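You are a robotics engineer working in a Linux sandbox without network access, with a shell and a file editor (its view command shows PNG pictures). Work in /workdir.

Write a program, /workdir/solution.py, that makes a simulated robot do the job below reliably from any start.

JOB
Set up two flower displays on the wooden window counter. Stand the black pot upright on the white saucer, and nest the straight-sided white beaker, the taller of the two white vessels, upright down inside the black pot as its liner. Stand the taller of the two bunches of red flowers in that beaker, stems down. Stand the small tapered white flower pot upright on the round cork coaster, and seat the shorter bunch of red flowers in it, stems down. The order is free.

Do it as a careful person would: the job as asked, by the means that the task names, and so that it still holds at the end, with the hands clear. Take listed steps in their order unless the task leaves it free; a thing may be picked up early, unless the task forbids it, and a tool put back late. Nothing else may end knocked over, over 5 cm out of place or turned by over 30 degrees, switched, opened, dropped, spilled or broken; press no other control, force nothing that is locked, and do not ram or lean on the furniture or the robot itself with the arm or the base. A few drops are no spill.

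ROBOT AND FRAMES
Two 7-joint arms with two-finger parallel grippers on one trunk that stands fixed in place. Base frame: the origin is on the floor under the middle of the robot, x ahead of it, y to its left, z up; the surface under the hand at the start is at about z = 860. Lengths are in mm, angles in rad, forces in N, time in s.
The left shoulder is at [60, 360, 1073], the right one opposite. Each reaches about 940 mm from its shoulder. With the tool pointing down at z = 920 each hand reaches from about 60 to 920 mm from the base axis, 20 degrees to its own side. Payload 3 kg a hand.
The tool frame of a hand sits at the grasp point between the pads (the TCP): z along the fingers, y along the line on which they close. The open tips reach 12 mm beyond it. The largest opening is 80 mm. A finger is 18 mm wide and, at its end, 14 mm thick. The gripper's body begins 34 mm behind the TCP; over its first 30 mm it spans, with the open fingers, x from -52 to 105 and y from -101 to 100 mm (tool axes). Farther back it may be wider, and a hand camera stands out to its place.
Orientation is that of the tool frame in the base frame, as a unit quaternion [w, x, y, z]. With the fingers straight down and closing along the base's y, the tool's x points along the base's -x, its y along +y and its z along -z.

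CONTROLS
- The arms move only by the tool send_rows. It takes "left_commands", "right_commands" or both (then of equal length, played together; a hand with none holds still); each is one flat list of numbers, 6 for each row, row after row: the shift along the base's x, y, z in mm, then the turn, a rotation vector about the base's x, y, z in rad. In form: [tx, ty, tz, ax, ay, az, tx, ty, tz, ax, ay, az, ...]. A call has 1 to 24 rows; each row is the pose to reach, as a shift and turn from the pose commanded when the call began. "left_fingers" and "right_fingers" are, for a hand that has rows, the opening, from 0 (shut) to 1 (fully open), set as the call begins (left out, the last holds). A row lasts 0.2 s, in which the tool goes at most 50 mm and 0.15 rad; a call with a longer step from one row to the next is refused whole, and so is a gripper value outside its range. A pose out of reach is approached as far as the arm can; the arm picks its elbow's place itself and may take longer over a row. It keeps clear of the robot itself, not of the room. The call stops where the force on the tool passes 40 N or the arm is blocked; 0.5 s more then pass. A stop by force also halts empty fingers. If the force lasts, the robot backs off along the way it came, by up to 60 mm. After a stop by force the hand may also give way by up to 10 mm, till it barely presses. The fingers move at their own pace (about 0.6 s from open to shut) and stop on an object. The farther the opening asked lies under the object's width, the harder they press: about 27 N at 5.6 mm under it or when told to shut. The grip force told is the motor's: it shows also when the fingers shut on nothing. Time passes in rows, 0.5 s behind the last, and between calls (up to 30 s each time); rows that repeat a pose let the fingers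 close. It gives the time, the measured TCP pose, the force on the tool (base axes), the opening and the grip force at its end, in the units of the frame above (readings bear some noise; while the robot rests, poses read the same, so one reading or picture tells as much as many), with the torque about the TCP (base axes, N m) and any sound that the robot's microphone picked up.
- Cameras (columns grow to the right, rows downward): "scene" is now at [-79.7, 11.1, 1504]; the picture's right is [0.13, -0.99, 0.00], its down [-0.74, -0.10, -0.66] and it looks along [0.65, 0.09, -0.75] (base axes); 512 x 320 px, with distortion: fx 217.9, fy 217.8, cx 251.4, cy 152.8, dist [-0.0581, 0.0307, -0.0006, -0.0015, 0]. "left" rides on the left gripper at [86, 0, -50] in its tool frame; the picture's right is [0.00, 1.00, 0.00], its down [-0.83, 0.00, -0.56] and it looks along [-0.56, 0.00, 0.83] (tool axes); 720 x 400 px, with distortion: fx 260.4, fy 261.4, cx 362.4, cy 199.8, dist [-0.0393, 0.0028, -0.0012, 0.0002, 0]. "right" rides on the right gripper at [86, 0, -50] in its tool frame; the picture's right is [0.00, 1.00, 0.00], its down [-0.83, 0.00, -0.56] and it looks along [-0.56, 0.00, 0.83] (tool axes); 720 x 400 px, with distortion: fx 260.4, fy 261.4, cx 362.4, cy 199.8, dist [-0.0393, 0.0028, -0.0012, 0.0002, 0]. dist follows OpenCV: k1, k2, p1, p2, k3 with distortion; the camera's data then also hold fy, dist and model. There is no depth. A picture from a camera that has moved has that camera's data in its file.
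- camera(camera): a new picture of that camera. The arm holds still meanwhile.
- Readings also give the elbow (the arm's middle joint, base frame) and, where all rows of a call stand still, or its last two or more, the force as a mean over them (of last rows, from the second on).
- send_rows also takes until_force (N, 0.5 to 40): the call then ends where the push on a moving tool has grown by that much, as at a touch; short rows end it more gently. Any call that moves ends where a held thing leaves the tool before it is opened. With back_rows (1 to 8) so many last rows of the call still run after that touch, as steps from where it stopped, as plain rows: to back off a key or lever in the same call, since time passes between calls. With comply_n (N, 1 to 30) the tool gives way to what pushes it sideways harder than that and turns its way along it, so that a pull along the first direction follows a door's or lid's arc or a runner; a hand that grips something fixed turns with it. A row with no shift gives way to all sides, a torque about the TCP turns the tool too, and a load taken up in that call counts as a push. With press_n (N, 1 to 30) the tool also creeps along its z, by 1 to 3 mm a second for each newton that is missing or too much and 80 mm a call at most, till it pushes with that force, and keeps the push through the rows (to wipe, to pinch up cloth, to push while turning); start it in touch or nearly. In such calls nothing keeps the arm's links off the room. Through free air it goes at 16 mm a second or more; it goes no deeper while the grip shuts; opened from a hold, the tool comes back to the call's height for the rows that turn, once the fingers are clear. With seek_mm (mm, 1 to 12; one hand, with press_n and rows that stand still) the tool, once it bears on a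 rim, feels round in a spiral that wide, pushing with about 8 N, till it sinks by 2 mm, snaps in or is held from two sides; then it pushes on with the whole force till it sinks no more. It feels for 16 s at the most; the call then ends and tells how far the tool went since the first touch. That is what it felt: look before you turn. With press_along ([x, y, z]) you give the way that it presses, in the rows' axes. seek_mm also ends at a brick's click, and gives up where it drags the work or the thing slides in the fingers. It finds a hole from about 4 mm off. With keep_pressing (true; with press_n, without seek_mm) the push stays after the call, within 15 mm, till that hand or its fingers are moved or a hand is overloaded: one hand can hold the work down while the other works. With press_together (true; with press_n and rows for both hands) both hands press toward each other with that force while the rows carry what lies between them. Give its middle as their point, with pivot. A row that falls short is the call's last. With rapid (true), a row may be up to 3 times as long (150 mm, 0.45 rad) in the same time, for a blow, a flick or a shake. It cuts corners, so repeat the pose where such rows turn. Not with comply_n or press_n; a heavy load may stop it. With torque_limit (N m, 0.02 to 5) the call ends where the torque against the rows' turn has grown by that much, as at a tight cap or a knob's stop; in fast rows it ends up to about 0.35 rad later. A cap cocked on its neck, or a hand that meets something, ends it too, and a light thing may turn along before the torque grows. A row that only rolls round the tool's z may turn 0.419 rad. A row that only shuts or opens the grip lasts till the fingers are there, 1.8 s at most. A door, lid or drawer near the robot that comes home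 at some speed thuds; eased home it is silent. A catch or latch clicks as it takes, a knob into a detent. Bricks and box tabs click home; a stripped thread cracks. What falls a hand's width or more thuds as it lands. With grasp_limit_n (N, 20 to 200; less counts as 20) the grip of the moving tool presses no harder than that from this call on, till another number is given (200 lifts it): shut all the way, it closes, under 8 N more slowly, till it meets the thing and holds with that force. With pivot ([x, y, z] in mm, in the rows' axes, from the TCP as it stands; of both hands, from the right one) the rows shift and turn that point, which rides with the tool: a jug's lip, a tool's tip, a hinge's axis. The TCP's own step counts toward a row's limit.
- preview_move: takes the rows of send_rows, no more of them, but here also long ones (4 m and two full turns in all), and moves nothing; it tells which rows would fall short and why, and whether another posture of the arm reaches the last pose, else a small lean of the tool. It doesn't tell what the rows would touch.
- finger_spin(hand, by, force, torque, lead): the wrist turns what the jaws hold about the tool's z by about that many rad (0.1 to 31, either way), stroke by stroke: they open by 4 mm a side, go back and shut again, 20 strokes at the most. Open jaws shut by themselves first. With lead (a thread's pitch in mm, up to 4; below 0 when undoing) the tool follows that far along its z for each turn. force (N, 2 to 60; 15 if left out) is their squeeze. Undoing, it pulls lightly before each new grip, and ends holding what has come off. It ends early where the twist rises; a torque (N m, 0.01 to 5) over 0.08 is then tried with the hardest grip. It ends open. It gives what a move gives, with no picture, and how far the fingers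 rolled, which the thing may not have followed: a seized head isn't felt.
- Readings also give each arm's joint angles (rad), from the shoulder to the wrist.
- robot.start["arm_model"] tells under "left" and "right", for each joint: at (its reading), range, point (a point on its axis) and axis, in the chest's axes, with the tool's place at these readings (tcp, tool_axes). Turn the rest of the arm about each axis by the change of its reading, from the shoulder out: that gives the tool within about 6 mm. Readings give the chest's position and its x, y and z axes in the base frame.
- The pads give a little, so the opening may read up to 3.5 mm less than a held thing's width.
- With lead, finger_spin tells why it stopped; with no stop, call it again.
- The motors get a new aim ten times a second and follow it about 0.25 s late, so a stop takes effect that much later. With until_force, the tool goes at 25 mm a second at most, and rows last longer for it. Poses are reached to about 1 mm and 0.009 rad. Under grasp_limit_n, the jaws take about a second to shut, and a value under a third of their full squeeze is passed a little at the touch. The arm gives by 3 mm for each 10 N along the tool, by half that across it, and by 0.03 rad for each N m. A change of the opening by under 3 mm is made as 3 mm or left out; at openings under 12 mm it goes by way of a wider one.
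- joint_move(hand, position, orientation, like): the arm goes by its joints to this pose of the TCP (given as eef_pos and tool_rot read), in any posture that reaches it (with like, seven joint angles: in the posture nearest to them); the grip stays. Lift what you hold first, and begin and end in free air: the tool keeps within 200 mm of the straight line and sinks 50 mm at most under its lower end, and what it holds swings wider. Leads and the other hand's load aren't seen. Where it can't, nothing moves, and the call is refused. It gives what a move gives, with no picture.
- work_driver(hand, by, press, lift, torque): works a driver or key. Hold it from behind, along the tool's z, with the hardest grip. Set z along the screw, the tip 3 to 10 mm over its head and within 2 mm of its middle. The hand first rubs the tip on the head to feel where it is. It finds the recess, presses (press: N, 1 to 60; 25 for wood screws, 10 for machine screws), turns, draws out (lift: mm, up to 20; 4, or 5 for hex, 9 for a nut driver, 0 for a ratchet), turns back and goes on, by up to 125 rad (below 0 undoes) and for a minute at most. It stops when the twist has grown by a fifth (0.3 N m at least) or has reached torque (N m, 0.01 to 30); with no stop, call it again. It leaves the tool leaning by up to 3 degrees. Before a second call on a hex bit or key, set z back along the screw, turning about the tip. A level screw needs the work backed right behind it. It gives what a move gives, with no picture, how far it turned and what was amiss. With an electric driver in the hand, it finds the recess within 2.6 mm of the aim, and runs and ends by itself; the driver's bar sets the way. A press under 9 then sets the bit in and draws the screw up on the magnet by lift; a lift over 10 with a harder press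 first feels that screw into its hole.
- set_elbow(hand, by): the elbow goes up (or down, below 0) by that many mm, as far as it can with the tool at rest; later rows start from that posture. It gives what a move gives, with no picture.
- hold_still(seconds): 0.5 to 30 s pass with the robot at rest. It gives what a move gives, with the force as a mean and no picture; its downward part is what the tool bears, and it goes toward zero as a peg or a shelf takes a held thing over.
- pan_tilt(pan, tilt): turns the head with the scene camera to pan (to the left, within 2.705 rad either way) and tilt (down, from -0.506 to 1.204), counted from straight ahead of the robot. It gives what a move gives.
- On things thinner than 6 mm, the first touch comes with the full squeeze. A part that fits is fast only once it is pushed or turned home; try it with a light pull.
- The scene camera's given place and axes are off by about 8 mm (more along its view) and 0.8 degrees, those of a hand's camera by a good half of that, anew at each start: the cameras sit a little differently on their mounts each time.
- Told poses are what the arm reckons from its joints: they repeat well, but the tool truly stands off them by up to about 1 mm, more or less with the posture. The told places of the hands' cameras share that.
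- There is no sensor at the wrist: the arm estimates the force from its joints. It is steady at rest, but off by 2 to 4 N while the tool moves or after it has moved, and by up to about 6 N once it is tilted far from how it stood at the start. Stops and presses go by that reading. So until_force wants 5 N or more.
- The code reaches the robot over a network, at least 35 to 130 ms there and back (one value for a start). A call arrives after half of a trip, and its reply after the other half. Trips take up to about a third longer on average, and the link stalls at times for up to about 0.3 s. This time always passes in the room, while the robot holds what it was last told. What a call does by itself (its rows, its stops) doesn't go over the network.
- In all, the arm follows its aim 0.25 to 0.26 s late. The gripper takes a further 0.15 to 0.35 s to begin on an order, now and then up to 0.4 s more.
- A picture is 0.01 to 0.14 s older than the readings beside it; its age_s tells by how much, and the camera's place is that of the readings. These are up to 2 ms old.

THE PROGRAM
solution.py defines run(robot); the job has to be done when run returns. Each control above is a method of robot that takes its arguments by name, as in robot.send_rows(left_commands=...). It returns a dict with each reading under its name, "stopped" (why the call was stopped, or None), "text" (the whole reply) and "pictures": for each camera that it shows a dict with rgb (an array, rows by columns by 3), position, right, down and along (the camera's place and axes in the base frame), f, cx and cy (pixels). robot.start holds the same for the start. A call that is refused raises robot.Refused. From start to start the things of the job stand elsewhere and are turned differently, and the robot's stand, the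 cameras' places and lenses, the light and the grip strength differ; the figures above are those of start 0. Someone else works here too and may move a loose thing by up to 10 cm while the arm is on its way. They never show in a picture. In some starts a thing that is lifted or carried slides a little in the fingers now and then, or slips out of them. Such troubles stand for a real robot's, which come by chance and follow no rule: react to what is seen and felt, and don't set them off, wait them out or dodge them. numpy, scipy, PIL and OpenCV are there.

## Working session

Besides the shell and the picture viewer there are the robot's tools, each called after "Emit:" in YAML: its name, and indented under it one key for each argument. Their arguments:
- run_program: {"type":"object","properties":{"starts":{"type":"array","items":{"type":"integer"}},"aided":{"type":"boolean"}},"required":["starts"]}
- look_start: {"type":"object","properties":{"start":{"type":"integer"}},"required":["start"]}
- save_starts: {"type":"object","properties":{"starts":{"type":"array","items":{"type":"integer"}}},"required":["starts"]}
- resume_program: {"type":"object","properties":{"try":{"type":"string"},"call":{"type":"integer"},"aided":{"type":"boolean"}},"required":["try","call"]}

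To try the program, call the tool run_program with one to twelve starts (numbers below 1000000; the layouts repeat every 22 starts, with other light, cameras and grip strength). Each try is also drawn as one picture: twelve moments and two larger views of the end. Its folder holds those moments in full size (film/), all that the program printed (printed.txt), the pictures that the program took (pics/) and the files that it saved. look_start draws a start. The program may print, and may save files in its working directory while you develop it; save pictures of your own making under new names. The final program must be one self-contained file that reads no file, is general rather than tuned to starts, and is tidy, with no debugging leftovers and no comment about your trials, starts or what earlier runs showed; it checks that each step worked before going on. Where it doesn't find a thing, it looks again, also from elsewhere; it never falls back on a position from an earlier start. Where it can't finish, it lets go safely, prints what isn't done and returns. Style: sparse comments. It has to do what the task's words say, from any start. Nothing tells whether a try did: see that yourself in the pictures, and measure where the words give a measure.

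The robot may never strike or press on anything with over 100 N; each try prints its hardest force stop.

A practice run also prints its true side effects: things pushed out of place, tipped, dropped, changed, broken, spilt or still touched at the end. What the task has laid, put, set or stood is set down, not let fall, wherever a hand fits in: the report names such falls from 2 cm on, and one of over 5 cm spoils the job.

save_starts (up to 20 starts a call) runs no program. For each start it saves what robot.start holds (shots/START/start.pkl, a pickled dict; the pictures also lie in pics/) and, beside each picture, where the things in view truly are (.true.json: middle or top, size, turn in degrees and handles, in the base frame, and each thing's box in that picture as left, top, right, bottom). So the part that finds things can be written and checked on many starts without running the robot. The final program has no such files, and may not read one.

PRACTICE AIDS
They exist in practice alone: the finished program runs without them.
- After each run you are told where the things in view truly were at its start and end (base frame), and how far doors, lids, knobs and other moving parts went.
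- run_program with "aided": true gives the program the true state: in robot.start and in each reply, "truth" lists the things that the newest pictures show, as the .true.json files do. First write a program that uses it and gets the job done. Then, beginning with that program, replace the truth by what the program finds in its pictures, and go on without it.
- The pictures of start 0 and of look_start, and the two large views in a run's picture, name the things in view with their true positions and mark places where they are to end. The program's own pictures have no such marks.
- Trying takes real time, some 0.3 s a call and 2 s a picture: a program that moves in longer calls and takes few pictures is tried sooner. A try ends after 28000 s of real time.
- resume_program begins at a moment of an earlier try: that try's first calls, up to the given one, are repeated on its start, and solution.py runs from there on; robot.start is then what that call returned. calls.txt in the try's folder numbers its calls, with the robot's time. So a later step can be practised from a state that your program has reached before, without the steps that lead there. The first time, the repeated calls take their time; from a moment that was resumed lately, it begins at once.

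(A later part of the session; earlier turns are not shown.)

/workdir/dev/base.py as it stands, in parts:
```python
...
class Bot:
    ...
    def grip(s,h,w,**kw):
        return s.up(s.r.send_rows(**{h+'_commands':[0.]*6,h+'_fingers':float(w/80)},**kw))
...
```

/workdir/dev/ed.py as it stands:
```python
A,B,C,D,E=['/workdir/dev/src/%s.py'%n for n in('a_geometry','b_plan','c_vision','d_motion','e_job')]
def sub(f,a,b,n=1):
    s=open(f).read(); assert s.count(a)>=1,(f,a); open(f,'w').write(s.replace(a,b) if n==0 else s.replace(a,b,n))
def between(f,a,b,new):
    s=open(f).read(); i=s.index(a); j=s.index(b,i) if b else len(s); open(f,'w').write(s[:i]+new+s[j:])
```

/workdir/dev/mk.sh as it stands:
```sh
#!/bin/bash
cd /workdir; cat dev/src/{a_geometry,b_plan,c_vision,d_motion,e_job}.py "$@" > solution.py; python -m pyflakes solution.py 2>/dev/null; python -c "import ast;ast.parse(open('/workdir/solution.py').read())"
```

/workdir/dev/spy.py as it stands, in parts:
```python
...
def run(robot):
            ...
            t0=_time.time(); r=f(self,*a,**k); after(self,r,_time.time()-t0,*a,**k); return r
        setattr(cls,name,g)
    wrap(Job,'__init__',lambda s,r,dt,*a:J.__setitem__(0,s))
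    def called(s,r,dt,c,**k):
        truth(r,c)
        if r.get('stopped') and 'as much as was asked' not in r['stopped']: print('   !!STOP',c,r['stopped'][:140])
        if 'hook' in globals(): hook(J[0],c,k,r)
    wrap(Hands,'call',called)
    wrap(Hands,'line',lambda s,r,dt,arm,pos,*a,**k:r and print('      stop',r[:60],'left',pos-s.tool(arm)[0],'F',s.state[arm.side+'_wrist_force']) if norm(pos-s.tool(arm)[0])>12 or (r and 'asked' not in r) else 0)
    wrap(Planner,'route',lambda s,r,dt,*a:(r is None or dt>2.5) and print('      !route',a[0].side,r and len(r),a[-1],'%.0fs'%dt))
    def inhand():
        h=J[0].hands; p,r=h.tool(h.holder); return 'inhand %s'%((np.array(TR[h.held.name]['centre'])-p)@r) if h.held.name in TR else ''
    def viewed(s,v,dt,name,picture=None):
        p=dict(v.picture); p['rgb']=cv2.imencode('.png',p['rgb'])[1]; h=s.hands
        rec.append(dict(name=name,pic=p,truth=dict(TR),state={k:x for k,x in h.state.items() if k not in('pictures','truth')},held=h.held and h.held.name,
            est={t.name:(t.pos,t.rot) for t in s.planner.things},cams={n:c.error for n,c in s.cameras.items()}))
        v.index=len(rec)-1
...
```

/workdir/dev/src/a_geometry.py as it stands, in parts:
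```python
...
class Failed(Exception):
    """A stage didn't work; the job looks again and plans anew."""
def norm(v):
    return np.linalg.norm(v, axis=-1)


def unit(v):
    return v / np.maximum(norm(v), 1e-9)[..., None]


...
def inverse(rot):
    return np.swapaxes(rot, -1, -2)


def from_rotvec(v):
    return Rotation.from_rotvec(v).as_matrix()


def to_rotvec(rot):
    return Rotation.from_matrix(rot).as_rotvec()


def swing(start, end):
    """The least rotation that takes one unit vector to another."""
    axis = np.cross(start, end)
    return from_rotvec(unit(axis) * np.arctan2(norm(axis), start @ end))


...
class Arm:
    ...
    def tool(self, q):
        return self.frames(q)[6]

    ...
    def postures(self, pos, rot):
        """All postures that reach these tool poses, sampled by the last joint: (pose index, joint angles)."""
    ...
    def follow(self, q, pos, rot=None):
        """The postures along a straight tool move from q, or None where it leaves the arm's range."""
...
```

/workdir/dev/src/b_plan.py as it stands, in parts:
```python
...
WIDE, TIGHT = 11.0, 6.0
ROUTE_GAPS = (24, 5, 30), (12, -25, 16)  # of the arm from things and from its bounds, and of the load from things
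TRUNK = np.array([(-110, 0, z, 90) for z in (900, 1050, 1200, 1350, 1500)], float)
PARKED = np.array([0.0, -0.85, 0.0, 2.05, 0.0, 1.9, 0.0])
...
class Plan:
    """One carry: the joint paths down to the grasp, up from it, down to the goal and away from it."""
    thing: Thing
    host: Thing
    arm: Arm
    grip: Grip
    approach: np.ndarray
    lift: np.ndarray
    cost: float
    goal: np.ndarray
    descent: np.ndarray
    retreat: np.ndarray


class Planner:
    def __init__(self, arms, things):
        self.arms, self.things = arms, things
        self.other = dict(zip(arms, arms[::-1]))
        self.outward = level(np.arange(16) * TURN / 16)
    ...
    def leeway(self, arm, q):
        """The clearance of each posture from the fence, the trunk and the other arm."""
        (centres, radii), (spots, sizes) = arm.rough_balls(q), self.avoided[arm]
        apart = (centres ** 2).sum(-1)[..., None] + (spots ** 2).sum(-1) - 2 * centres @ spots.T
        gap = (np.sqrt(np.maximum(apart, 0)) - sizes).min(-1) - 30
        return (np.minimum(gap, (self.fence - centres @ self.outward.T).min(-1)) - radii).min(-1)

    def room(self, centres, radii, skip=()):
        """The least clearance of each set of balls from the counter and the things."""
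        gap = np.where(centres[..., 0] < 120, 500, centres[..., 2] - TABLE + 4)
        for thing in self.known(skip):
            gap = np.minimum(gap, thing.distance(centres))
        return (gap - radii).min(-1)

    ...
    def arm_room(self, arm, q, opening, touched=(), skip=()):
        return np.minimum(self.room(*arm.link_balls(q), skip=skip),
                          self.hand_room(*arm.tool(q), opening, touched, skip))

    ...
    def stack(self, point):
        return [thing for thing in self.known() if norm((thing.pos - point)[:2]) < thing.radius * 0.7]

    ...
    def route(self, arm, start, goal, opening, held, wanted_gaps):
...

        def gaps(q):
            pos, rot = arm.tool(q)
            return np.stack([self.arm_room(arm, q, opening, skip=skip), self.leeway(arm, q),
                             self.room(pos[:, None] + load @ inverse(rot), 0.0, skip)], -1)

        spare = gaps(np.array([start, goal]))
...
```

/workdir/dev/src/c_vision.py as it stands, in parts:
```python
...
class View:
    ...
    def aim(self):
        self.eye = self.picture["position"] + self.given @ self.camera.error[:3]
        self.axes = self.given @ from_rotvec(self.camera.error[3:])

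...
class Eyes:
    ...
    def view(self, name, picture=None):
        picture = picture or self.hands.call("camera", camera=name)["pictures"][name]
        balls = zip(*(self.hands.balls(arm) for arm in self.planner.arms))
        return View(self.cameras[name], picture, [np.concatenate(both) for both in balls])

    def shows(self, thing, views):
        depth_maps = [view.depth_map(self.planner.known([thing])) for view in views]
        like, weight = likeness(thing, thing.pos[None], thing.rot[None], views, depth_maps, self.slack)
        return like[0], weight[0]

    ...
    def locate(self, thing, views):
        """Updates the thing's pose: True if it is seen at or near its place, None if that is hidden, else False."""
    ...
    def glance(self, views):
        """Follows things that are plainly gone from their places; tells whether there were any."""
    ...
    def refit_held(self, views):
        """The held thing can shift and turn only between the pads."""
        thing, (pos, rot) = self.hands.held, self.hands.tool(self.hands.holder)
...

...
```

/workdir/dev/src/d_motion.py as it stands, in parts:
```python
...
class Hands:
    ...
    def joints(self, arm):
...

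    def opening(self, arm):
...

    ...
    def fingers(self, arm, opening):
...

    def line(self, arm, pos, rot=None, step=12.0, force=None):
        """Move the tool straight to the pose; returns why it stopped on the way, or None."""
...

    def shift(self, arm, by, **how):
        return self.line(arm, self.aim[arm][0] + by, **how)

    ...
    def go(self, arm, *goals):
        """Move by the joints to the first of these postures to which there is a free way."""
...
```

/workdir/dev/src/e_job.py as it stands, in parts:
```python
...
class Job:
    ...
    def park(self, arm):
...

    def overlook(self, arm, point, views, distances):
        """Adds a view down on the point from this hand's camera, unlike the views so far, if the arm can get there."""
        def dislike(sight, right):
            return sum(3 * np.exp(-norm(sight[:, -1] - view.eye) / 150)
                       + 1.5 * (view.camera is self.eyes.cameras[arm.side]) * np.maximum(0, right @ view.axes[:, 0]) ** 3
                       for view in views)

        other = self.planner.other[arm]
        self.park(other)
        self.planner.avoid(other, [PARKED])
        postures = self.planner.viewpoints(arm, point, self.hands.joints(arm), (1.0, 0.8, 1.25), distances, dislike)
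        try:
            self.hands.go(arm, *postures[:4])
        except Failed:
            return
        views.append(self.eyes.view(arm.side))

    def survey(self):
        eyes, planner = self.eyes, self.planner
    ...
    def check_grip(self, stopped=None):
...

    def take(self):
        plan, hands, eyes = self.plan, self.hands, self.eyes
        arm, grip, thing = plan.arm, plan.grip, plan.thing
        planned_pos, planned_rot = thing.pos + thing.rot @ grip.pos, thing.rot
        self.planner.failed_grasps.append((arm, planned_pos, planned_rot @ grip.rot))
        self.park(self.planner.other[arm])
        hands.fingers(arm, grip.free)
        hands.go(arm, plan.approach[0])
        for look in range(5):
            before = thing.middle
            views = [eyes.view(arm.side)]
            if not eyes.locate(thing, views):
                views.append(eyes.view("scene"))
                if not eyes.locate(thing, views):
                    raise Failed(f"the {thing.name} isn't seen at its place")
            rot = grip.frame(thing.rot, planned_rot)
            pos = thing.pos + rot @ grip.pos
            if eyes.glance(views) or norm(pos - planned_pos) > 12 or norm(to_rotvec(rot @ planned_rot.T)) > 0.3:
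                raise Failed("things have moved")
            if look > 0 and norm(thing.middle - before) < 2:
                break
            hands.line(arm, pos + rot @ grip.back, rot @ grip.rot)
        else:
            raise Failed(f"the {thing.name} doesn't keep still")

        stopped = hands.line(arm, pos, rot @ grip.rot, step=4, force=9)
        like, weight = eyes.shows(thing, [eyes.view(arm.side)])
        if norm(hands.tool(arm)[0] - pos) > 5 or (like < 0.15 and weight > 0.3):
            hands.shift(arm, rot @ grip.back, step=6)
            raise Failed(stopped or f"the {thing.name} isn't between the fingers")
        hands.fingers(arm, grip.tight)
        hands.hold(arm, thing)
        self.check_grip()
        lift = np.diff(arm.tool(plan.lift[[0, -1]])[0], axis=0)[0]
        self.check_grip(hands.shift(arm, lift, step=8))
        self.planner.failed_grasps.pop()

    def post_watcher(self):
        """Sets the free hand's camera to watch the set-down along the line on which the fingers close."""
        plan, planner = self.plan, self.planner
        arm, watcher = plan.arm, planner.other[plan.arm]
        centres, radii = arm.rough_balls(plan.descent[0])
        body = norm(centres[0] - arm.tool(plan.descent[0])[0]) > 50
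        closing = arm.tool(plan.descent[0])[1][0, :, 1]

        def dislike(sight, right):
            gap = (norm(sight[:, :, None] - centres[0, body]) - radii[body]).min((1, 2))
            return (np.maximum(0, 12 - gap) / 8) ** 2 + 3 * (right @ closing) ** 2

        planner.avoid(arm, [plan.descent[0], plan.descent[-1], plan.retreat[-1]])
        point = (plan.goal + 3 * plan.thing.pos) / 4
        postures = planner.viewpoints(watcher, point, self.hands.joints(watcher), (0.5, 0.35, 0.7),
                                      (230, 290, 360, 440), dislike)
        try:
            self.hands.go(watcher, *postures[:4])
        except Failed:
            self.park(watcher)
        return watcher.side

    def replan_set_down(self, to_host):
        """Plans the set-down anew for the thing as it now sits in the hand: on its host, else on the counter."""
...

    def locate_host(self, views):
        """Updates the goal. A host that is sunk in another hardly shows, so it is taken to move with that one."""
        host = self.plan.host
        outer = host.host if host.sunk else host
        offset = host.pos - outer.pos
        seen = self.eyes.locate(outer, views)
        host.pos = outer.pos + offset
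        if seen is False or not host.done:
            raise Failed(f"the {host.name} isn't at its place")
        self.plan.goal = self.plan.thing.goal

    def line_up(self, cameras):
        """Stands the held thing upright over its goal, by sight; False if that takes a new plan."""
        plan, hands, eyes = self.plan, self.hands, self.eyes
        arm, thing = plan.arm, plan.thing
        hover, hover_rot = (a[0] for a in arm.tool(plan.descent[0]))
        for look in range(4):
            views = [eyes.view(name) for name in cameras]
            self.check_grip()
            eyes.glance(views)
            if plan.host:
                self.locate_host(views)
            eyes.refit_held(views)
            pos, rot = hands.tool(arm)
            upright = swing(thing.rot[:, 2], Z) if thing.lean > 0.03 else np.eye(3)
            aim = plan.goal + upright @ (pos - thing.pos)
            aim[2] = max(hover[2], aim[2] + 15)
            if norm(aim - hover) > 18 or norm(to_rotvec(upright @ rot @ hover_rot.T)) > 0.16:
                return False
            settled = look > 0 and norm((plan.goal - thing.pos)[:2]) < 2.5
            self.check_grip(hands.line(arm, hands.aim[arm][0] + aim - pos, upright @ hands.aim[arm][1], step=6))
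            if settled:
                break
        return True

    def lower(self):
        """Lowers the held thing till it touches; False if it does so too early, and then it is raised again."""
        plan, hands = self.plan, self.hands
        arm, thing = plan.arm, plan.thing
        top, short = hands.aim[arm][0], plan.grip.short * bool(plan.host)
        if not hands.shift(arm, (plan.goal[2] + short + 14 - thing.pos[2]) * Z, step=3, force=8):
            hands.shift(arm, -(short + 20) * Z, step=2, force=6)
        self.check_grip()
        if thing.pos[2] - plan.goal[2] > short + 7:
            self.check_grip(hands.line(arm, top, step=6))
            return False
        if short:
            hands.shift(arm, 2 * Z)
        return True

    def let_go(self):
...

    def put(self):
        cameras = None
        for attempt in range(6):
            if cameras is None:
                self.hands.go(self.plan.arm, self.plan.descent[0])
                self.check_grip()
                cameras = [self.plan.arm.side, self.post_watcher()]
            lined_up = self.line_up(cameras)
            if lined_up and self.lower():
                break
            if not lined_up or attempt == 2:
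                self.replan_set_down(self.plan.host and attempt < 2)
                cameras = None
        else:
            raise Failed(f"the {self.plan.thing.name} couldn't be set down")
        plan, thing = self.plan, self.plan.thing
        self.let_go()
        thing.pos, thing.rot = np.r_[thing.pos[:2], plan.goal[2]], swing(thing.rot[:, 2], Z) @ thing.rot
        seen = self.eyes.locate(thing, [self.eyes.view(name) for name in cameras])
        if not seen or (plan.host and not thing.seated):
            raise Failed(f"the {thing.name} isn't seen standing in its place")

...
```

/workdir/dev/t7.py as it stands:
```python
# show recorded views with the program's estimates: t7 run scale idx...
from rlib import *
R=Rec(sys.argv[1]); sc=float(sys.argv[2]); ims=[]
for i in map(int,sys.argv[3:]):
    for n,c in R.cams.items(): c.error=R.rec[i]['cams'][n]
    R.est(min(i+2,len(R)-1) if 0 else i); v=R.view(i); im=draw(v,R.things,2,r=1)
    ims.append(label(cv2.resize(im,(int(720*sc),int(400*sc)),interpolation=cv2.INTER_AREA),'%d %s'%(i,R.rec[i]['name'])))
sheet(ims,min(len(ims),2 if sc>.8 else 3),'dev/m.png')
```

```bash
cd /workdir && for s in 17 19; do echo "== $s"; grep -v "^     [a-z]\|^find_all\|array" runs/019_start$s/log.txt | cut -c1-165 | awk '/Looking again/{n=9; for(i=k-5;i<k;i++) if(i in L && !(i in P)){print L[i]; P[i]=1}} {L[k]=$0; if(n>0){print; P[k]=1; n--}; k++}' k=0; done; echo; grep -B3 -A10 "lowered False" runs/019_start15/log.txt | head -24 | cut -c1-165; grep -v "^     [a-z]\|^find_all\|array" runs/019_start18/log.txt | grep -B14 -A12 -m1 "Looking again" | cut -c1-165; grep -c . runs/019_start18/log.txt;  grep -E "^PLAN|Looking" runs/019_start18/log.txt | tail -14
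```

```text
== 17
    lowered True above 0.1 [ 0.1 -0.3 -0.9] lean 1/0 yaw -12
    locate tall bunch True [ 0.4 -1.1 -1. ] lean 0/0 yaw -12 0.80(1.6) [37, 38]
PLAN black pot -> saucer right cost 0.1 lean 8 1s clock 179.7
    locate black pot True [-1.8 -0.5 -0.5] lean 0/0 0.72(0.7) [39]
    locate black pot True [-1.8 -0.2 -0.5] lean 0/0 0.71(0.6) [40]
Looking again: the black pot isn't in the hand
   !!MOVED black pot [470.0, -3.0, 921.0] [464.0, 20.0, 903.0] tilt 0 send_rows 204.4
    locate saucer True [-1.9 -1.   0. ] lean 0/0 0.88(2.1) [42, 43, 44]
    locate black pot True [ 0.3 -1.  -0.5] lean 0/0 0.84(1.9) [42, 43, 44]
    locate beaker True [-2.6 -1.9  0.2] lean 0/0 1.00(0.8) [42, 43, 44]
    locate short bunch True [ 1.2 -0.2 -0.8] lean 2/0 yaw 8 0.97(0.8) [42, 43, 44]
    locate tall bunch True [-0.1 -0.9 -1. ] lean 0/0 yaw -5 0.83(1.8) [42, 43, 44]
  reviewed 21s
PLAN black pot -> saucer right cost 0.2 lean 8 1s clock 218.3
   !!MOVED black pot [464.0, 20.0, 903.0] [500.0, 50.0, 903.0] tilt 0 joint_move 229.5
    !search black pot True [-2.7 -1.5 -0.5] lean 0/0 2025 0s [45]
    locate black pot True [-2.7 -1.5 -0.5] lean 0/0 0.78(0.7) [45]
Looking again: things have moved
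    locate saucer True [-0.6 -0.1  0. ] lean 0/0 0.93(2.0) [46, 47, 48]
    locate black pot True [-0.8 -0.3 -0.5] lean 0/0 0.81(1.9) [46, 47, 48]
    locate beaker None [-2.6 -1.9  0.2] lean 0/0 1.00(0.1) [46, 47, 48]
    locate short bunch True [ 1.2 -0.3 -1. ] lean 2/0 yaw 9 1.00(0.6) [46, 47, 48]
    locate tall bunch True [-0.1  0.1 -1. ] lean 0/0 yaw -4 0.85(1.5) [46, 47, 48]
  reviewed 25s
PLAN black pot -> saucer right cost 0.1 lean 8 1s clock 241.5
    locate black pot True [-3.  -0.8 -0.5] lean 0/0 0.66(0.6) [49]
== 19
PLAN small pot -> coaster right cost 0.8 lean 0 4s clock 48.6
    locate small pot True [ 1.7  1.7 -0.3] lean 0/0 0.87(1.0) [12]
    locate small pot True [ 1.7  1.8 -0.3] lean 0/0 0.87(1.0) [13]
   !!MOVED small pot [650.0, -540.0, 888.0] [703.0, -549.0, 888.0] tilt 0 send_rows 72.0
Looking again: the small pot isn't in the hand
    locate saucer True [ 1.3 -0.3  0.1] lean 0/0 1.00(2.0) [15, 16, 17]
    locate coaster True [ 1.2 -1.1 -0.2] lean 0/0 0.97(0.7) [15, 16, 17]
    !search small pot True [ 1.4  1.2 -0.3] lean 0/0 2025 1s [15, 16, 17]
    locate small pot True [ 1.4  1.2 -0.3] lean 0/0 0.73(2.5) [15, 16, 17]
    locate black pot True [ 2.3 -1.4 -0.5] lean 0/0 0.83(0.7) [15, 16, 17]
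    locate beaker True [ 1.1 -1.4  0.3] lean 0/0 1.00(0.8) [15, 16, 17]
    locate short bunch True [-0.8 -0.2 -1.5] lean 0/0 yaw 15 0.97(1.2) [15, 16, 17]
    locate tall bunch True [ 0.6  1.9 -1. ] lean 0/0 yaw 9 0.94(1.6) [15, 16, 17]
PLAN small pot -> coaster right cost 0.9 lean 0 5s clock 83.8
    locate small pot True [ 1.9  1.3 -0.4] lean 0/0 0.87(1.0) [18]
    locate small pot True [ 1.8  1.3 -0.4] lean 0/0 0.87(1.0) [19]
    taken w 51.8 [ 1.9  0.3 15.7] lean 0/1 inhand [ 1.6 -1.  28.6]
   !!STOP joint_move stopped (right hand): the held thing left the tool; the commanded pose is now the measured one
Looking again: stopped (right hand): the held thing left the tool; the commanded pose is now the measured one
    locate saucer True [0.8 1.3 0.1] lean 0/0 1.00(2.1) [21, 22, 23]
    locate coaster True [ 2.1 -0.3 -0.2] lean 0/0 0.86(1.8) [21, 22, 23]
    !search small pot True [ 1.  -0.3  1. ] lean 85/85 2025 1s [21, 22, 23]
    locate small pot True [ 1.  -0.3  1. ] lean 85/85 1.00(1.5) [21, 22, 23]
    locate black pot True [ 0.8 -0.2 -0.5] lean 0/0 0.82(1.7) [21, 22, 23]
    locate beaker True [ 0.3 -1.   0.3] lean 0/0 1.00(2.6) [21, 22, 23]
    locate short bunch True [-1.6  0.6 -1.5] lean 0/0 yaw 18 0.97(1.9) [21, 22, 23]
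    locate tall bunch True [-0.1  2.6 -1. ] lean 0/0 yaw 13 0.90(1.5) [21, 22, 23]
    locate beaker True [-1.   1.3  2.5] lean 0/0 0.82(1.1) [49, 50]
PLAN short bunch -> small pot right cost 2.6 lean 46 0s clock 246.9
    locate short bunch True [-0.2 -1.4 -1.5] lean 0/0 yaw 5 1.00(0.5) [51]
    locate short bunch True [-0.2 -1.  -1.5] lean 0/0 yaw 2 1.00(0.5) [52]
      stop it fell short left [ 16.2 -20.4 -25. ] F [0.0, 0.7, -2.1]
Looking again: it fell short
    locate saucer True [ 1.  -0.1  0.1] lean 0/0 1.00(0.9) [54, 55, 56]
    locate coaster True [ 0.9 -0.2 -0.2] lean 0/0 1.00(0.5) [54, 55, 56]
    locate small pot True [ 2.2 -0.8 -0.3] lean 0/0 0.94(0.7) [54, 55, 56]
    !search black pot True [ 1.2 -3.7 -0.4] lean 0/0 2025 1s [54, 55, 56]
    locate black pot True [ 1.2 -3.7 -0.4] lean 0/0 0.62(1.1) [54, 55, 56]
    locate beaker True [2.6 0.3 2.5] lean 0/0 0.92(0.9) [54, 55, 56]
    locate short bunch True [ 0.2 -0.5 -1.5] lean 0/0 yaw 6 0.92(1.7) [54, 55, 56]
    locate tall bunch True [ 1.6  3.  -1. ] lean 0/0 yaw 7 0.79(1.8) [54, 55, 56]

    locate black pot True [ 3.5  1.7 -0.5] lean 0/0 0.65(0.8) [62, 63]
    held tall bunch [-0.4 -0.7 -0.7] lean 1/2 yaw 9 0.81(0.4) 0.89(0.3) [62, 63] inhand [3.9 0.6 7.2]
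      stop stopped in row 14 (left hand): the force on the tool changed left [  0.3  -0.8 -40.8] F [-1.6, 0.0, 0.6]
    lowered False above 97.6 [ 0.1 -0.3 -0.4] lean 1/2 yaw 9
    locate black pot True [ 3.5  1.6 -0.5] lean 0/0 0.65(0.8) [64, 65]
    held tall bunch [-0.   0.2 -0.3] lean 1/2 yaw 9 0.82(0.4) 0.87(0.3) [64, 65] inhand [3.7 1.1 7.6]
    locate black pot True [ 3.5  1.7 -0.5] lean 0/0 0.64(0.8) [66, 67]
    held tall bunch [-0.5  0.7 -0.5] lean 0/2 yaw 8 0.92(0.4) 0.86(0.4) [66, 67] inhand [3.7 0.8 7.7]
      stop stopped in row 14 (left hand): the force on the tool changed left [ -0.4   0.5 -40.1] F [-1.2, -1.1, 1.5]
    lowered False above 98.2 [-1.   0.2 -0.8] lean 0/2 yaw 8
    locate black pot True [ 3.3  1.8 -0.5] lean 0/0 0.64(0.8) [68, 69]
    held tall bunch [-0.1 -0.  -0.7] lean 0/2 yaw 8 0.89(0.4) 0.88(0.3) [68, 69] inhand [4.  1.3 7.2]
    locate black pot True [ 3.4  1.7 -0.5] lean 0/0 0.64(0.8) [70, 71]
    held tall bunch [-0.5 -0.  -1.4] lean 0/2 yaw 8 0.82(0.4) 0.85(0.3) [70, 71] inhand [4.2 1.  7.1]
      stop stopped in row 15 (left hand): the force on the tool changed left [ -0.2  -0.2 -39. ] F [-0.2, -1.2, 0.6]
    lowered False above 96.9 [-0.8 -0.3 -1.1] lean 0/2 yaw 8
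    !replanned [554.   67.1 860. ]
    held tall bunch [-1.3 -0.3 -0.7] lean 1/2 yaw 8 0.77(0.4) 0.93(0.3) [72, 73] inhand [3.7 0.3 6.7]
    held tall bunch [-1.1  0.2 -0.4] lean 1/2 yaw 9 0.84(0.4) 0.92(0.3) [74, 75] inhand [ 4.  -0.   7.3]
    lowered True above 1.3 [-1.2 -0.3 -0.7] lean 1/2 yaw 9
    locate tall bunch True [-1. -0. -1.] lean 0/0 yaw 4 0.88(1.3) [76, 77]
PLAN tall bunch -> beaker left cost 0.9 lean 83 0s clock 355.6
    locate tall bunch True [ 0.6  1.5 -1. ] lean 0/0 yaw 6 0.81(0.7) [78]
    locate tall bunch True [ 0.7  1.5 -1. ] lean 0/0 yaw 7 0.78(0.7) [79]
    taken w 21.8 [-0.1 -1.  -0.2] lean 0/0 inhand [ 0.4  0.9 29.2]
    held beaker [ 0.6  0.3 -0.8] lean 0/0 0.86(0.7) 1.00(0.8) [42, 43] inhand [ 0.2 -0.1 29.5]
    held beaker [ 0.4  0.  -0.1] lean 0/0 0.87(0.7) 1.00(0.8) [44, 45] inhand [ 0.3  0.2 30. ]
    lowered True above -0.4 [ 1.3 -0.4 -0.1] lean 0/0
    locate beaker True [ 0.2 -0.1  0.3] lean 0/0 1.00(2.0) [46, 47]
PLAN beaker -> black pot right cost 1.0 lean 26 1s clock 241.2
    locate beaker True [1.5 1.1 0.2] lean 0/0 1.00(1.0) [48]
    locate beaker True [1.5 1.  0.2] lean 0/0 1.00(1.0) [49]
    taken w 19.0 [ 1.4  0.3 -0.2] lean 0/6 inhand [14.8  1.1 29.1]
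    locate black pot True [ 1.2 -0.3 -0.5] lean 0/0 0.77(1.1) [51, 52]
    held beaker [-0.4 -0.5  0.1] lean 7/7 0.85(0.8) 0.77(0.8) [51, 52] inhand [14.2  1.  29. ]
    locate black pot True [ 1.6 -0.3 -0.5] lean 0/0 0.73(1.1) [53, 54]
    held beaker [-1.3 -0.3  0.8] lean 6/5 0.63(0.8) 0.81(0.8) [53, 54] inhand [13.8  0.6 29.9]
      stop it fell short left [10.8  3.7  2.1] F [-0.2, -0.8, 0.7]
Looking again: it fell short
    !replanned [653.9 -21.9 860. ]
    locate saucer True [ 1.6 -0.7 -0. ] lean 0/0 1.00(1.4) [55, 56, 57]
    locate coaster True [ 0.8 -0.5 -0.3] lean 0/0 1.00(0.4) [55, 56, 57]
    locate small pot None [ 0.5 -0.1 -0.4] lean 0/0 0.00(0.0) [55, 56, 57]
    locate black pot True [ 1.9 -0.4 -0.5] lean 0/0 0.73(1.5) [55, 56, 57]
    locate beaker True [ 2.  -1.3  0.2] lean 0/0 1.00(1.4) [55, 56, 57]
    locate short bunch None [ 0.2 -1.2 -0.4] lean 1/0 yaw 7 1.00(0.1) [55, 56, 57]
    locate tall bunch True [ 3.5 -0.6 -1. ] lean 0/0 yaw -2 0.86(1.5) [55, 56, 57]
  reviewed 13s
PLAN beaker -> [753.9  78.1 860. ] left cost 0.1 lean 0 7s clock 297.4
    locate beaker True [ 0.3 -0.8  0.2] lean 0/0 0.98(1.0) [58]
    locate beaker True [ 0.1 -0.5  0.2] lean 0/0 0.97(1.0) [59]
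334
PLAN beaker -> black pot right cost 1.2 lean 26 1s clock 852.8
Looking again: it fell short
PLAN beaker -> [753.9  78.1 860. ] left cost 0.1 lean 0 8s clock 908.1
PLAN beaker -> black pot right cost 1.2 lean 26 1s clock 950.3
Looking again: it fell short
PLAN beaker -> [753.9  78.1 860. ] left cost 0.1 lean 0 8s clock 1010.5
Looking again: the beaker isn't in the hand
PLAN beaker -> [753.9  78.1 860. ] left cost 0.1 lean 0 8s clock 1056.5
PLAN beaker -> black pot right cost 1.1 lean 26 1s clock 1106.9
Looking again: it fell short
PLAN beaker -> [753.9  78.1 860. ] left cost 0.1 lean 0 7s clock 1163.6
PLAN beaker -> black pot right cost 1.2 lean 26 1s clock 1213.1
PLAN tall bunch -> beaker right cost 1.6 lean 83 0s clock 1259.4
PLAN None 0s clock 1309.0
```

```bash
cd /workdir && export OMP_NUM_THREADS=1; grep -B16 -m1 "lowered False" runs/019_start15/log.txt | cut -c1-150; python - <<'EOF'
import pickle,numpy as np
np.set_printoptions(precision=1,suppress=True)
rec=pickle.load(open('runs/019_start15/rec.pkl','rb'))
for i in (58,62,64,66,68,70):
    r=rec[i]; print(i,*[(n,r['est'][n][0][:2],r['truth'][n]['centre']) for n in('black pot','beaker','tall bunch')])
rec=pickle.load(open('runs/019_start19/rec.pkl','rb'))
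for i in (51,52,53):
    s=rec[i]['state']; print(i,s['clock'],s['right_eef_pos'],s['right_joint angles'],s['right_elbow'],s['left_eef_pos'])
for i in (13,14,19,20,21):
    s=rec[i]['state']; print(i,s['clock'],s['right_eef_pos'],s['right_gripper_width'],rec[i]['truth']['small pot']['centre'])
EOF
grep -n "" runs/019_start19/calls.txt | sed -n 60,72p | tr '\n' ';'; python dev/t7.py 019_start15 1.1 62 63
```

```text
    taken w 21.1 [ 1.8  0.2 -1.3] lean 0/3 inhand [ 9.1  0.9 30.7]
    locate black pot True [-0.2  1.  -0.5] lean 0/0 0.81(1.2) [51, 52]
    held beaker [1.1 0.5 0.3] lean 5/4 0.76(0.7) 0.76(0.9) [51, 52] inhand [ 8.6 -0.4 30.9]
    locate black pot True [-0.3  0.7 -0.5] lean 0/0 0.84(1.1) [53, 54]
    held beaker [ 0.4 -0.3  0.6] lean 0/1 0.78(0.7) 0.88(0.8) [53, 54] inhand [ 7.9  0.  31.9]
    lowered True above 0.5 [ 0.5  1.  -0.3] lean 0/1
    locate beaker True [1.2 0.9 0.2] lean 0/0 0.82(1.0) [55, 56]
PLAN tall bunch -> beaker left cost 1.0 lean 83 0s clock 277.2
    locate tall bunch True [ 0.4  1.7 -1. ] lean 0/0 yaw 9 0.82(0.7) [57]
    locate tall bunch True [ 0.7  1.9 -1. ] lean 0/0 yaw 9 0.82(0.7) [58]
    taken w 35.1 [ 1.1  1.1 -1.4] lean 0/0 yaw 8 inhand [4.3 0.  7.5]
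    locate black pot True [ 3.4  1.3 -0.5] lean 0/0 0.65(0.8) [60, 61]
    held tall bunch [ 0.6  0.8 -0.7] lean 2/0 yaw 9 0.76(0.4) 0.91(0.3) [60, 61] inhand [4.  1.2 7.7]
    locate black pot True [ 3.5  1.7 -0.5] lean 0/0 0.65(0.8) [62, 63]
    held tall bunch [-0.4 -0.7 -0.7] lean 1/2 yaw 9 0.81(0.4) 0.89(0.3) [62, 63] inhand [3.9 0.6 7.2]
      stop stopped in row 14 (left hand): the force on the tool changed left [  0.3  -0.8 -40.8] F [-1.6, 0.0, 0.6]
    lowered False above 97.6 [ 0.1 -0.3 -0.4] lean 1/2 yaw 9
58 ('black pot', array([ 748.7, -148.3]), [749.0, -149.0, 909.0]) ('beaker', array([ 750.2, -148.1]), [749.0, -149.0, 906.0]) ('tall bunch', array([573.4,  67.7]), [573.0, 66.0, 945.0])
62 ('black pot', array([ 752.4, -147.7]), [749.0, -149.0, 909.0]) ('beaker', array([ 754. , -147.5]), [749.0, -149.0, 906.0]) ('tall bunch', array([ 754.1, -147.6]), [754.0, -149.0, 1058.0])
64 ('black pot', array([ 752.5, -147.3]), [749.0, -149.0, 909.0]) ('beaker', array([ 754. , -147.1]), [749.0, -149.0, 906.0]) ('tall bunch', array([ 754.4, -148.3]), [754.0, -149.0, 1057.0])
66 ('black pot', array([ 752.5, -147.4]), [749.0, -149.0, 909.0]) ('beaker', array([ 754. , -147.2]), [749.0, -149.0, 906.0]) ('tall bunch', array([ 753.9, -146.9]), [754.0, -148.0, 1058.0])
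68 ('black pot', array([ 752.5, -147.4]), [749.0, -149.0, 909.0]) ('beaker', array([ 754.1, -147.2]), [749.0, -149.0, 906.0]) ('tall bunch', array([ 754.1, -146.6]), [755.0, -147.0, 1058.0])
70 ('black pot', array([ 752.3, -147.2]), [749.0, -149.0, 909.0]) ('beaker', array([ 753.9, -147. ]), [749.0, -149.0, 906.0]) ('tall bunch', array([ 753.7, -146.9]), [754.0, -147.0, 1058.0])
51 260.0 [888.8, -237.0, 979.3] [0.353, 0.885, -0.182, 1.147, -0.757, 0.812, -1.662] [343.1, -271.9, 1211.1] [302.0, 360.1, 1356.1]
52 261.6 [898.5, -231.9, 980.4] [0.367, 1.094, -0.188, 0.759, -0.661, 1.121, -1.627] [362.1, -261.0, 1146.0] [301.7, 360.1, 1356.2]
53 264.3 [911.2, -252.2, 955.7] [0.323, 1.302, -0.223, 0.454, -0.59, 1.201, -1.684] [374.8, -274.2, 1079.9] [301.8, 360.0, 1356.2]
13 67.5 [651.5, -538.4, 974.8] 80.0 [650.0, -540.0, 888.0]
14 72.0 [651.7, -538.2, 899.8] 80.0 [703.0, -549.0, 888.0]
19 92.5 [704.4, -547.8, 975.2] 80.0 [703.0, -549.0, 888.0]
20 97.0 [704.8, -547.8, 900.3] 80.0 [703.0, -549.0, 888.0]
21 109.1 [504.4, -317.2, 1122.0] 79.8 [565.0, -293.0, 883.0]
60:60 97.1 s camera;61:61 98.9 s send_rows;62:62 100.7 s send_rows;63:63 102.4 s joint_move;64:64 104.0 s send_rows;65:65 107.6 s send_rows;66:66 109.1 s joint_move;67:67 109.2 s camera;68:68 110.8 s joint_move;69:69 112.4 s joint_move;70:70 114.0 s joint_move;71:71 114.0 s camera;72:72 114.2 s camera;
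```

View /workdir/dev/m.png

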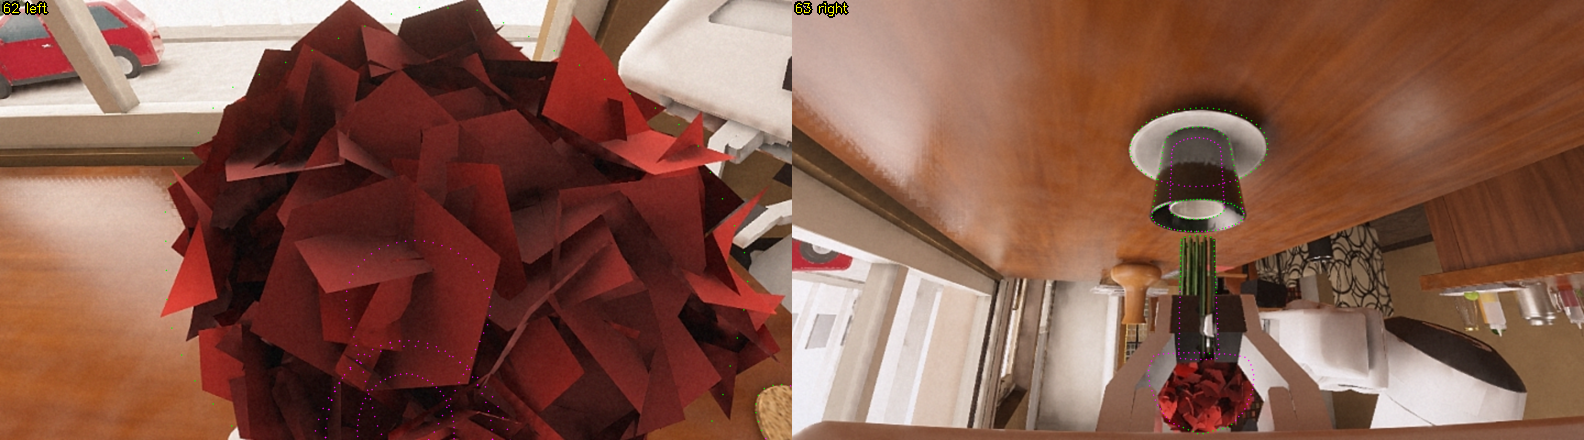

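```bash
cd /workdir && grep -B6 -A3 "isn't in the hand" runs/019_start18/log.txt | cut -c1-150; grep -h "search coaster" -A1 runs/019_start21/log.txt | cut -c1-150; python - <<'EOF'
import sys; sys.path.insert(0,'dev')
from ed import *
# the load stays over the counter
sub(B,'''ROUTE_GAPS = (24, 5, 30), (12, -25, 16)  # of the arm from things and from its bounds, and of the load from things
''','''# Clearances on a route, roomy and then scant: arm to things, arm to its bounds, load to things, load to the counter's edge.
ROUTE_GAPS = (24, 5, 30, -20), (12, -25, 16, -150)
''')
sub(B,'''            return np.stack([self.arm_room(arm, q, opening, skip=skip), self.leeway(arm, q),
                             self.room(pos[:, None] + load @ inverse(rot), 0.0, skip)], -1)
''','''            carried = pos[:, None] + load @ inverse(rot)
            return np.stack([self.arm_room(arm, q, opening, skip=skip), self.leeway(arm, q), self.room(carried, 0.0, skip),
                             (edge - carried.mean(1) @ self.outward.T).min(-1)], -1)
''')
sub(B,'''
        def gaps(q):''','''        edge = (self.counter @ self.outward[:, :2].T).max(0) if held else 1e4

        def gaps(q):''')
sub(D,'''    def shift(self, arm, by, **how):''','''    def reaches(self, arm, rot, *points):
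        """Whether the tool, turned like this, can go straight from point to point."""
        path = [self.joints(arm)]
        for point in points:
            path = arm.follow(path[-1], point, rot)
            if path is None:
                return False
        return True

    def shift(self, arm, by, **how):''')
sub(E,'''        try:
            self.hands.go(arm, *postures[:4])
        except Failed:
            return
        views.append(self.eyes.view(arm.side))
''','''        if self.post_camera(arm, postures):
            views.append(self.eyes.view(arm.side))
''')
sub(E,'''    def overlook(self''','''    def post_camera(self, arm, postures):
        try:
            self.hands.go(arm, *postures[:4])
        except Failed:
            return False
        if self.hands.opening(arm) < 75:
            self.hands.fingers(arm, 80)
        return True

    def overlook(self''')
sub(E,'''        try:
            self.hands.go(watcher, *postures[:4])
        except Failed:
            self.park(watcher)
''','''        if not self.post_camera(watcher, postures):
            self.park(watcher)
''')
sub(E,'''                raise Failed("things have moved")
''','''                raise Failed("things have moved")
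            if not hands.reaches(arm, rot @ grip.rot, pos + rot @ grip.back, pos, pos + lift):
                raise Failed(f"the {thing.name} needs another grasp")
''')
sub(E,'''        lift = np.diff(arm.tool(plan.lift[[0, -1]])[0], axis=0)[0]
        self.check_grip(hands.shift(arm, lift, step=8))
''','''        self.check_grip(hands.shift(arm, lift, step=8))
        before = thing.middle
        eyes.refit_held([eyes.view(arm.side)])
        if norm(thing.middle - before) > 9 and len(self.planner.failed_grasps) < 8:
            hands.shift(arm, -lift, step=4, force=7)
            self.let_go()
            raise Failed(f"the {thing.name} slides in the fingers")
''')
sub(E,'''        self.planner.failed_grasps.append(''','''        lift = np.diff(arm.tool(plan.lift[[0, -1]])[0], axis=0)[0]
        self.planner.failed_grasps.append(''')
between(E,'    def locate_host','    def lower','''    def locate_host(self, views):
        """Updates the goal. A host that is sunk in another hardly shows, so it is taken to move with that one."""
        host = self.plan.host
        outer = host.host if host.sunk else host
        before, offset = outer.pos, host.pos - outer.pos
        seen = self.eyes.locate(outer, views)
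        sight = unit((outer.pos - views[-1].eye) * [1, 1, 0])
        depth = (outer.pos - before) @ sight
        if abs(depth) < 8 and self.eyes.shows(outer, views[:1])[1] < Eyes.VISIBLE:
            outer.pos = outer.pos - depth * sight  # the watcher's low view alone tells depth badly
        host.pos = outer.pos + offset
        if seen is False or not host.done:
            raise Failed(f"the {host.name} isn't at its place")
        self.plan.goal = self.plan.thing.goal

    def line_up(self, cameras, aside):
        """Stands the held thing upright over its goal, `aside` along the closing line; False if that takes a new plan."""
        plan, hands, eyes = self.plan, self.hands, self.eyes
        arm, thing = plan.arm, plan.thing
        hover, hover_rot = (a[0] for a in arm.tool(plan.descent[0]))
        for look in range(4):
            views = [eyes.view(name) for name in cameras]
            self.check_grip()
            eyes.glance(views)
            if plan.host:
                self.locate_host(views)
            eyes.refit_held(views)
            pos, rot = hands.tool(arm)
            goal = plan.goal + aside * rot[:, 1] * [1, 1, 0]
            tilt = to_rotvec(swing(thing.rot[:, 2], Z)) * (thing.lean > 0.025)
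            for left in (0, 0.05, 0.1, 0.14):
                turn = from_rotvec(unit(tilt) * max(0, norm(tilt) - left))
                low = goal + turn @ (pos - thing.pos)
                high = np.r_[low[:2], max(hover[2], low[2] + 15)]
                if hands.reaches(arm, turn @ rot, high, low + plan.short * Z):
                    break
            else:
                return False
            if norm(high - hover) > 18 or norm(to_rotvec(turn @ rot @ hover_rot.T)) > 0.2:
                return False
            settled = look > 0 and norm((goal - thing.pos)[:2]) < 2.5
            self.check_grip(hands.line(arm, hands.aim[arm][0] + high - pos, turn @ hands.aim[arm][1], step=6))
            if settled:
                break
        return True

''')
sub(E,'top, short = hands.aim[arm][0], plan.grip.short * bool(plan.host)','top, short = hands.aim[arm][0], plan.short')
sub(B,'''    retreat: np.ndarray

''','''    retreat: np.ndarray

    @property
    def short(self):
        return self.grip.short if self.host else 0.0

''')
between(E,'        cameras = None\n        for attempt','        plan, thing = self.plan, self.plan.thing','''        cameras, misses = None, 0
        for attempt in range(8):
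            if cameras is None:
                self.hands.go(self.plan.arm, self.plan.descent[0])
                self.check_grip()
                cameras = [self.plan.arm.side, self.post_watcher()]
            lined_up = self.line_up(cameras, (0, 4, -4)[misses % 3])
            if lined_up and self.lower():
                break
            misses += lined_up
            if not lined_up or misses % 3 == 0:
                self.replan_set_down(self.plan.host and attempt < 4 and misses < 3)
                cameras = None
        else:
            raise Failed(f"the {self.plan.thing.name} couldn't be set down")
''')
sub('dev/spy.py',"if norm(pos-s.tool(arm)[0])>12 or","if norm(pos-s.tool(arm)[0])>17 or")
EOF
dev/mk.sh dev/spy.py; sed -n '/def take/,/def post_watcher/p' dev/src/e_job.py
```

```text
  reviewed 17s
PLAN beaker -> [753.9  78.1 860. ] left cost 0.1 lean 0 8s clock 1010.5
    locate beaker True [ 0.5 -0.2  0.2] lean 0/0 0.97(1.0) [195]
    locate beaker True [ 0.4 -0.1  0.2] lean 0/0 0.97(1.0) [196]
   !!STOP send_rows stopped in row 6 (left hand): the held thing left the tool; the commanded pose is now the measured one
      stop stopped in row 6 (left hand): the held thing left the tool;  left [ 0.3 -0.2  0.2] F [1.0, 1.2, -1.5]
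Looking again: the beaker isn't in the hand
    locate saucer True [-0.3  0.7 -0. ] lean 0/0 1.00(1.3) [198, 199, 200]
    locate black pot True [ 1.3  0.9 -0.4] lean 0/0 0.65(1.0) [198, 199, 200]
    locate beaker True [ 1.4 -0.1  0.2] lean 0/0 0.99(2.5) [198, 199, 200]
    !search coaster False [-1.6  0.3 -0.3] lean 0/0 2025 0s [51, 52]
    locate black pot True [ 1.5 -0.1 -0.5] lean 0/0 0.79(0.8) [51, 52]
--
    !search coaster False [-1.6  0.3 -0.3] lean 0/0 2025 0s [53, 54]
    locate black pot True [ 1.2 -0.6 -0.5] lean 0/0 0.79(0.8) [53, 54]
    def take(self):
        plan, hands, eyes = self.plan, self.hands, self.eyes
        arm, grip, thing = plan.arm, plan.grip, plan.thing
        planned_pos, planned_rot = thing.pos + thing.rot @ grip.pos, thing.rot
        lift = np.diff(arm.tool(plan.lift[[0, -1]])[0], axis=0)[0]
        self.planner.failed_grasps.append((arm, planned_pos, planned_rot @ grip.rot))
        self.park(self.planner.other[arm])
        hands.fingers(arm, grip.free)
        hands.go(arm, plan.approach[0])
        for look in range(5):
            before = thing.middle
            views = [eyes.view(arm.side)]
            if not eyes.locate(thing, views):
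                views.append(eyes.view("scene"))
                if not eyes.locate(thing, views):
                    raise Failed(f"the {thing.name} isn't seen at its place")
            rot = grip.frame(thing.rot, planned_rot)
            pos = thing.pos + rot @ grip.pos
            if eyes.glance(views) or norm(pos - planned_pos) > 12 or norm(to_rotvec(rot @ planned_rot.T)) > 0.3:
                raise Failed("things have moved")
            if not hands.reaches(arm, rot @ grip.rot, pos + rot @ grip.back, pos, pos + lift):
                raise Failed(f"the {thing.name} needs another grasp")
            if look > 0 and norm(thing.middle - before) < 2:
                break
            hands.line(arm, pos + rot @ grip.back, rot @ grip.rot)
        else:
            raise Failed(f"the {thing.name} doesn't keep still")

        stopped = hands.line(arm, pos, rot @ grip.rot, step=4, force=9)
        like, weight = eyes.shows(thing, [eyes.view(arm.side)])
        if norm(hands.tool(arm)[0] - pos) > 5 or (like < 0.15 and weight > 0.3):
            hands.shift(arm, rot @ grip.back, step=6)
            raise Failed(stopped or f"the {thing.name} isn't between the fingers")
        hands.fingers(arm, grip.tight)
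        hands.hold(arm, thing)
        self.check_grip()
        self.check_grip(hands.shift(arm, lift, step=8))
        before = thing.middle
        eyes.refit_held([eyes.view(arm.side)])
        if norm(thing.middle - before) > 9 and len(self.planner.failed_grasps) < 8:
            hands.shift(arm, -lift, step=4, force=7)
            self.let_go()
            raise Failed(f"the {thing.name} slides in the fingers")
        self.planner.failed_grasps.pop()

    def post_watcher(self):
```

```bash
cd /workdir; ls; ls dev dev/src; wc -l dev/src/* solution.py; cat dev/mk.sh; cat dev/sum.sh; ls runs | tail -30
```

```text
dev
pics
runs
shots
solution.py
start0
dev:
__pycache__
base.py
col.py
ed.py
hands0.png
hands1.png
hull_short.pkl
hull_tall.pkl
kin.py
m.png
m2.png
m_beaker.png
m_black.png
m_saucer.png
m_short.png
m_small.png
m_tall.png
mk.sh
mont.py
o.txt
o1.txt
o2.txt
ov.py
phys.py
phys2.py
phys3.py
rlib.py
scenes0.png
scenes1.png
spy.py
src
sum.sh
t1.py
t2.py
t3.py
t4.py
t5.py
t6.py
t7.py
t8.py
t9.py
tplan.py
vlib.py

dev/src:
a_geometry.py
b_plan.py
c_vision.py
d_motion.py
e_job.py
   374 dev/src/a_geometry.py
   283 dev/src/b_plan.py
   353 dev/src/c_vision.py
    97 dev/src/d_motion.py
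   333 dev/src/e_job.py
  1502 solution.py
  2942 total
#!/bin/bash
cd /workdir; cat dev/src/{a_geometry,b_plan,c_vision,d_motion,e_job}.py "$@" > solution.py; python -m pyflakes solution.py 2>/dev/null; python -c "import ast;ast.parse(open('/workdir/solution.py').read())"
#!/bin/bash
# anomalies only
for d in /workdir/runs/$1*; do echo "=== $(basename $d) $(grep -c '^PLAN' $d/log.txt) plans $(grep -o 'END real [0-9]*s' $d/log.txt)"; grep -E "!!|!replan|!route|Looking|Giving|While|Not done|Setting|Error|  stop|lowered False|False \[|False none|search.*False" $d/log.txt | grep -v "MOVED tall.*962.0\] tilt" | cut -c1-${2:-150} | head -${3:-12}; done
013_start6
014_start10
014_start11
014_start12
014_start13
014_start14
014_start7
014_start8
014_start9
015_start2
016_start0
017_start1
017_start2
017_start3
017_start4
017_start5
017_start6
018_start3
019_start10
019_start12
019_start15
019_start17
019_start18
019_start19
019_start2
019_start20
019_start21
019_start7
019_start8
019_start9
```

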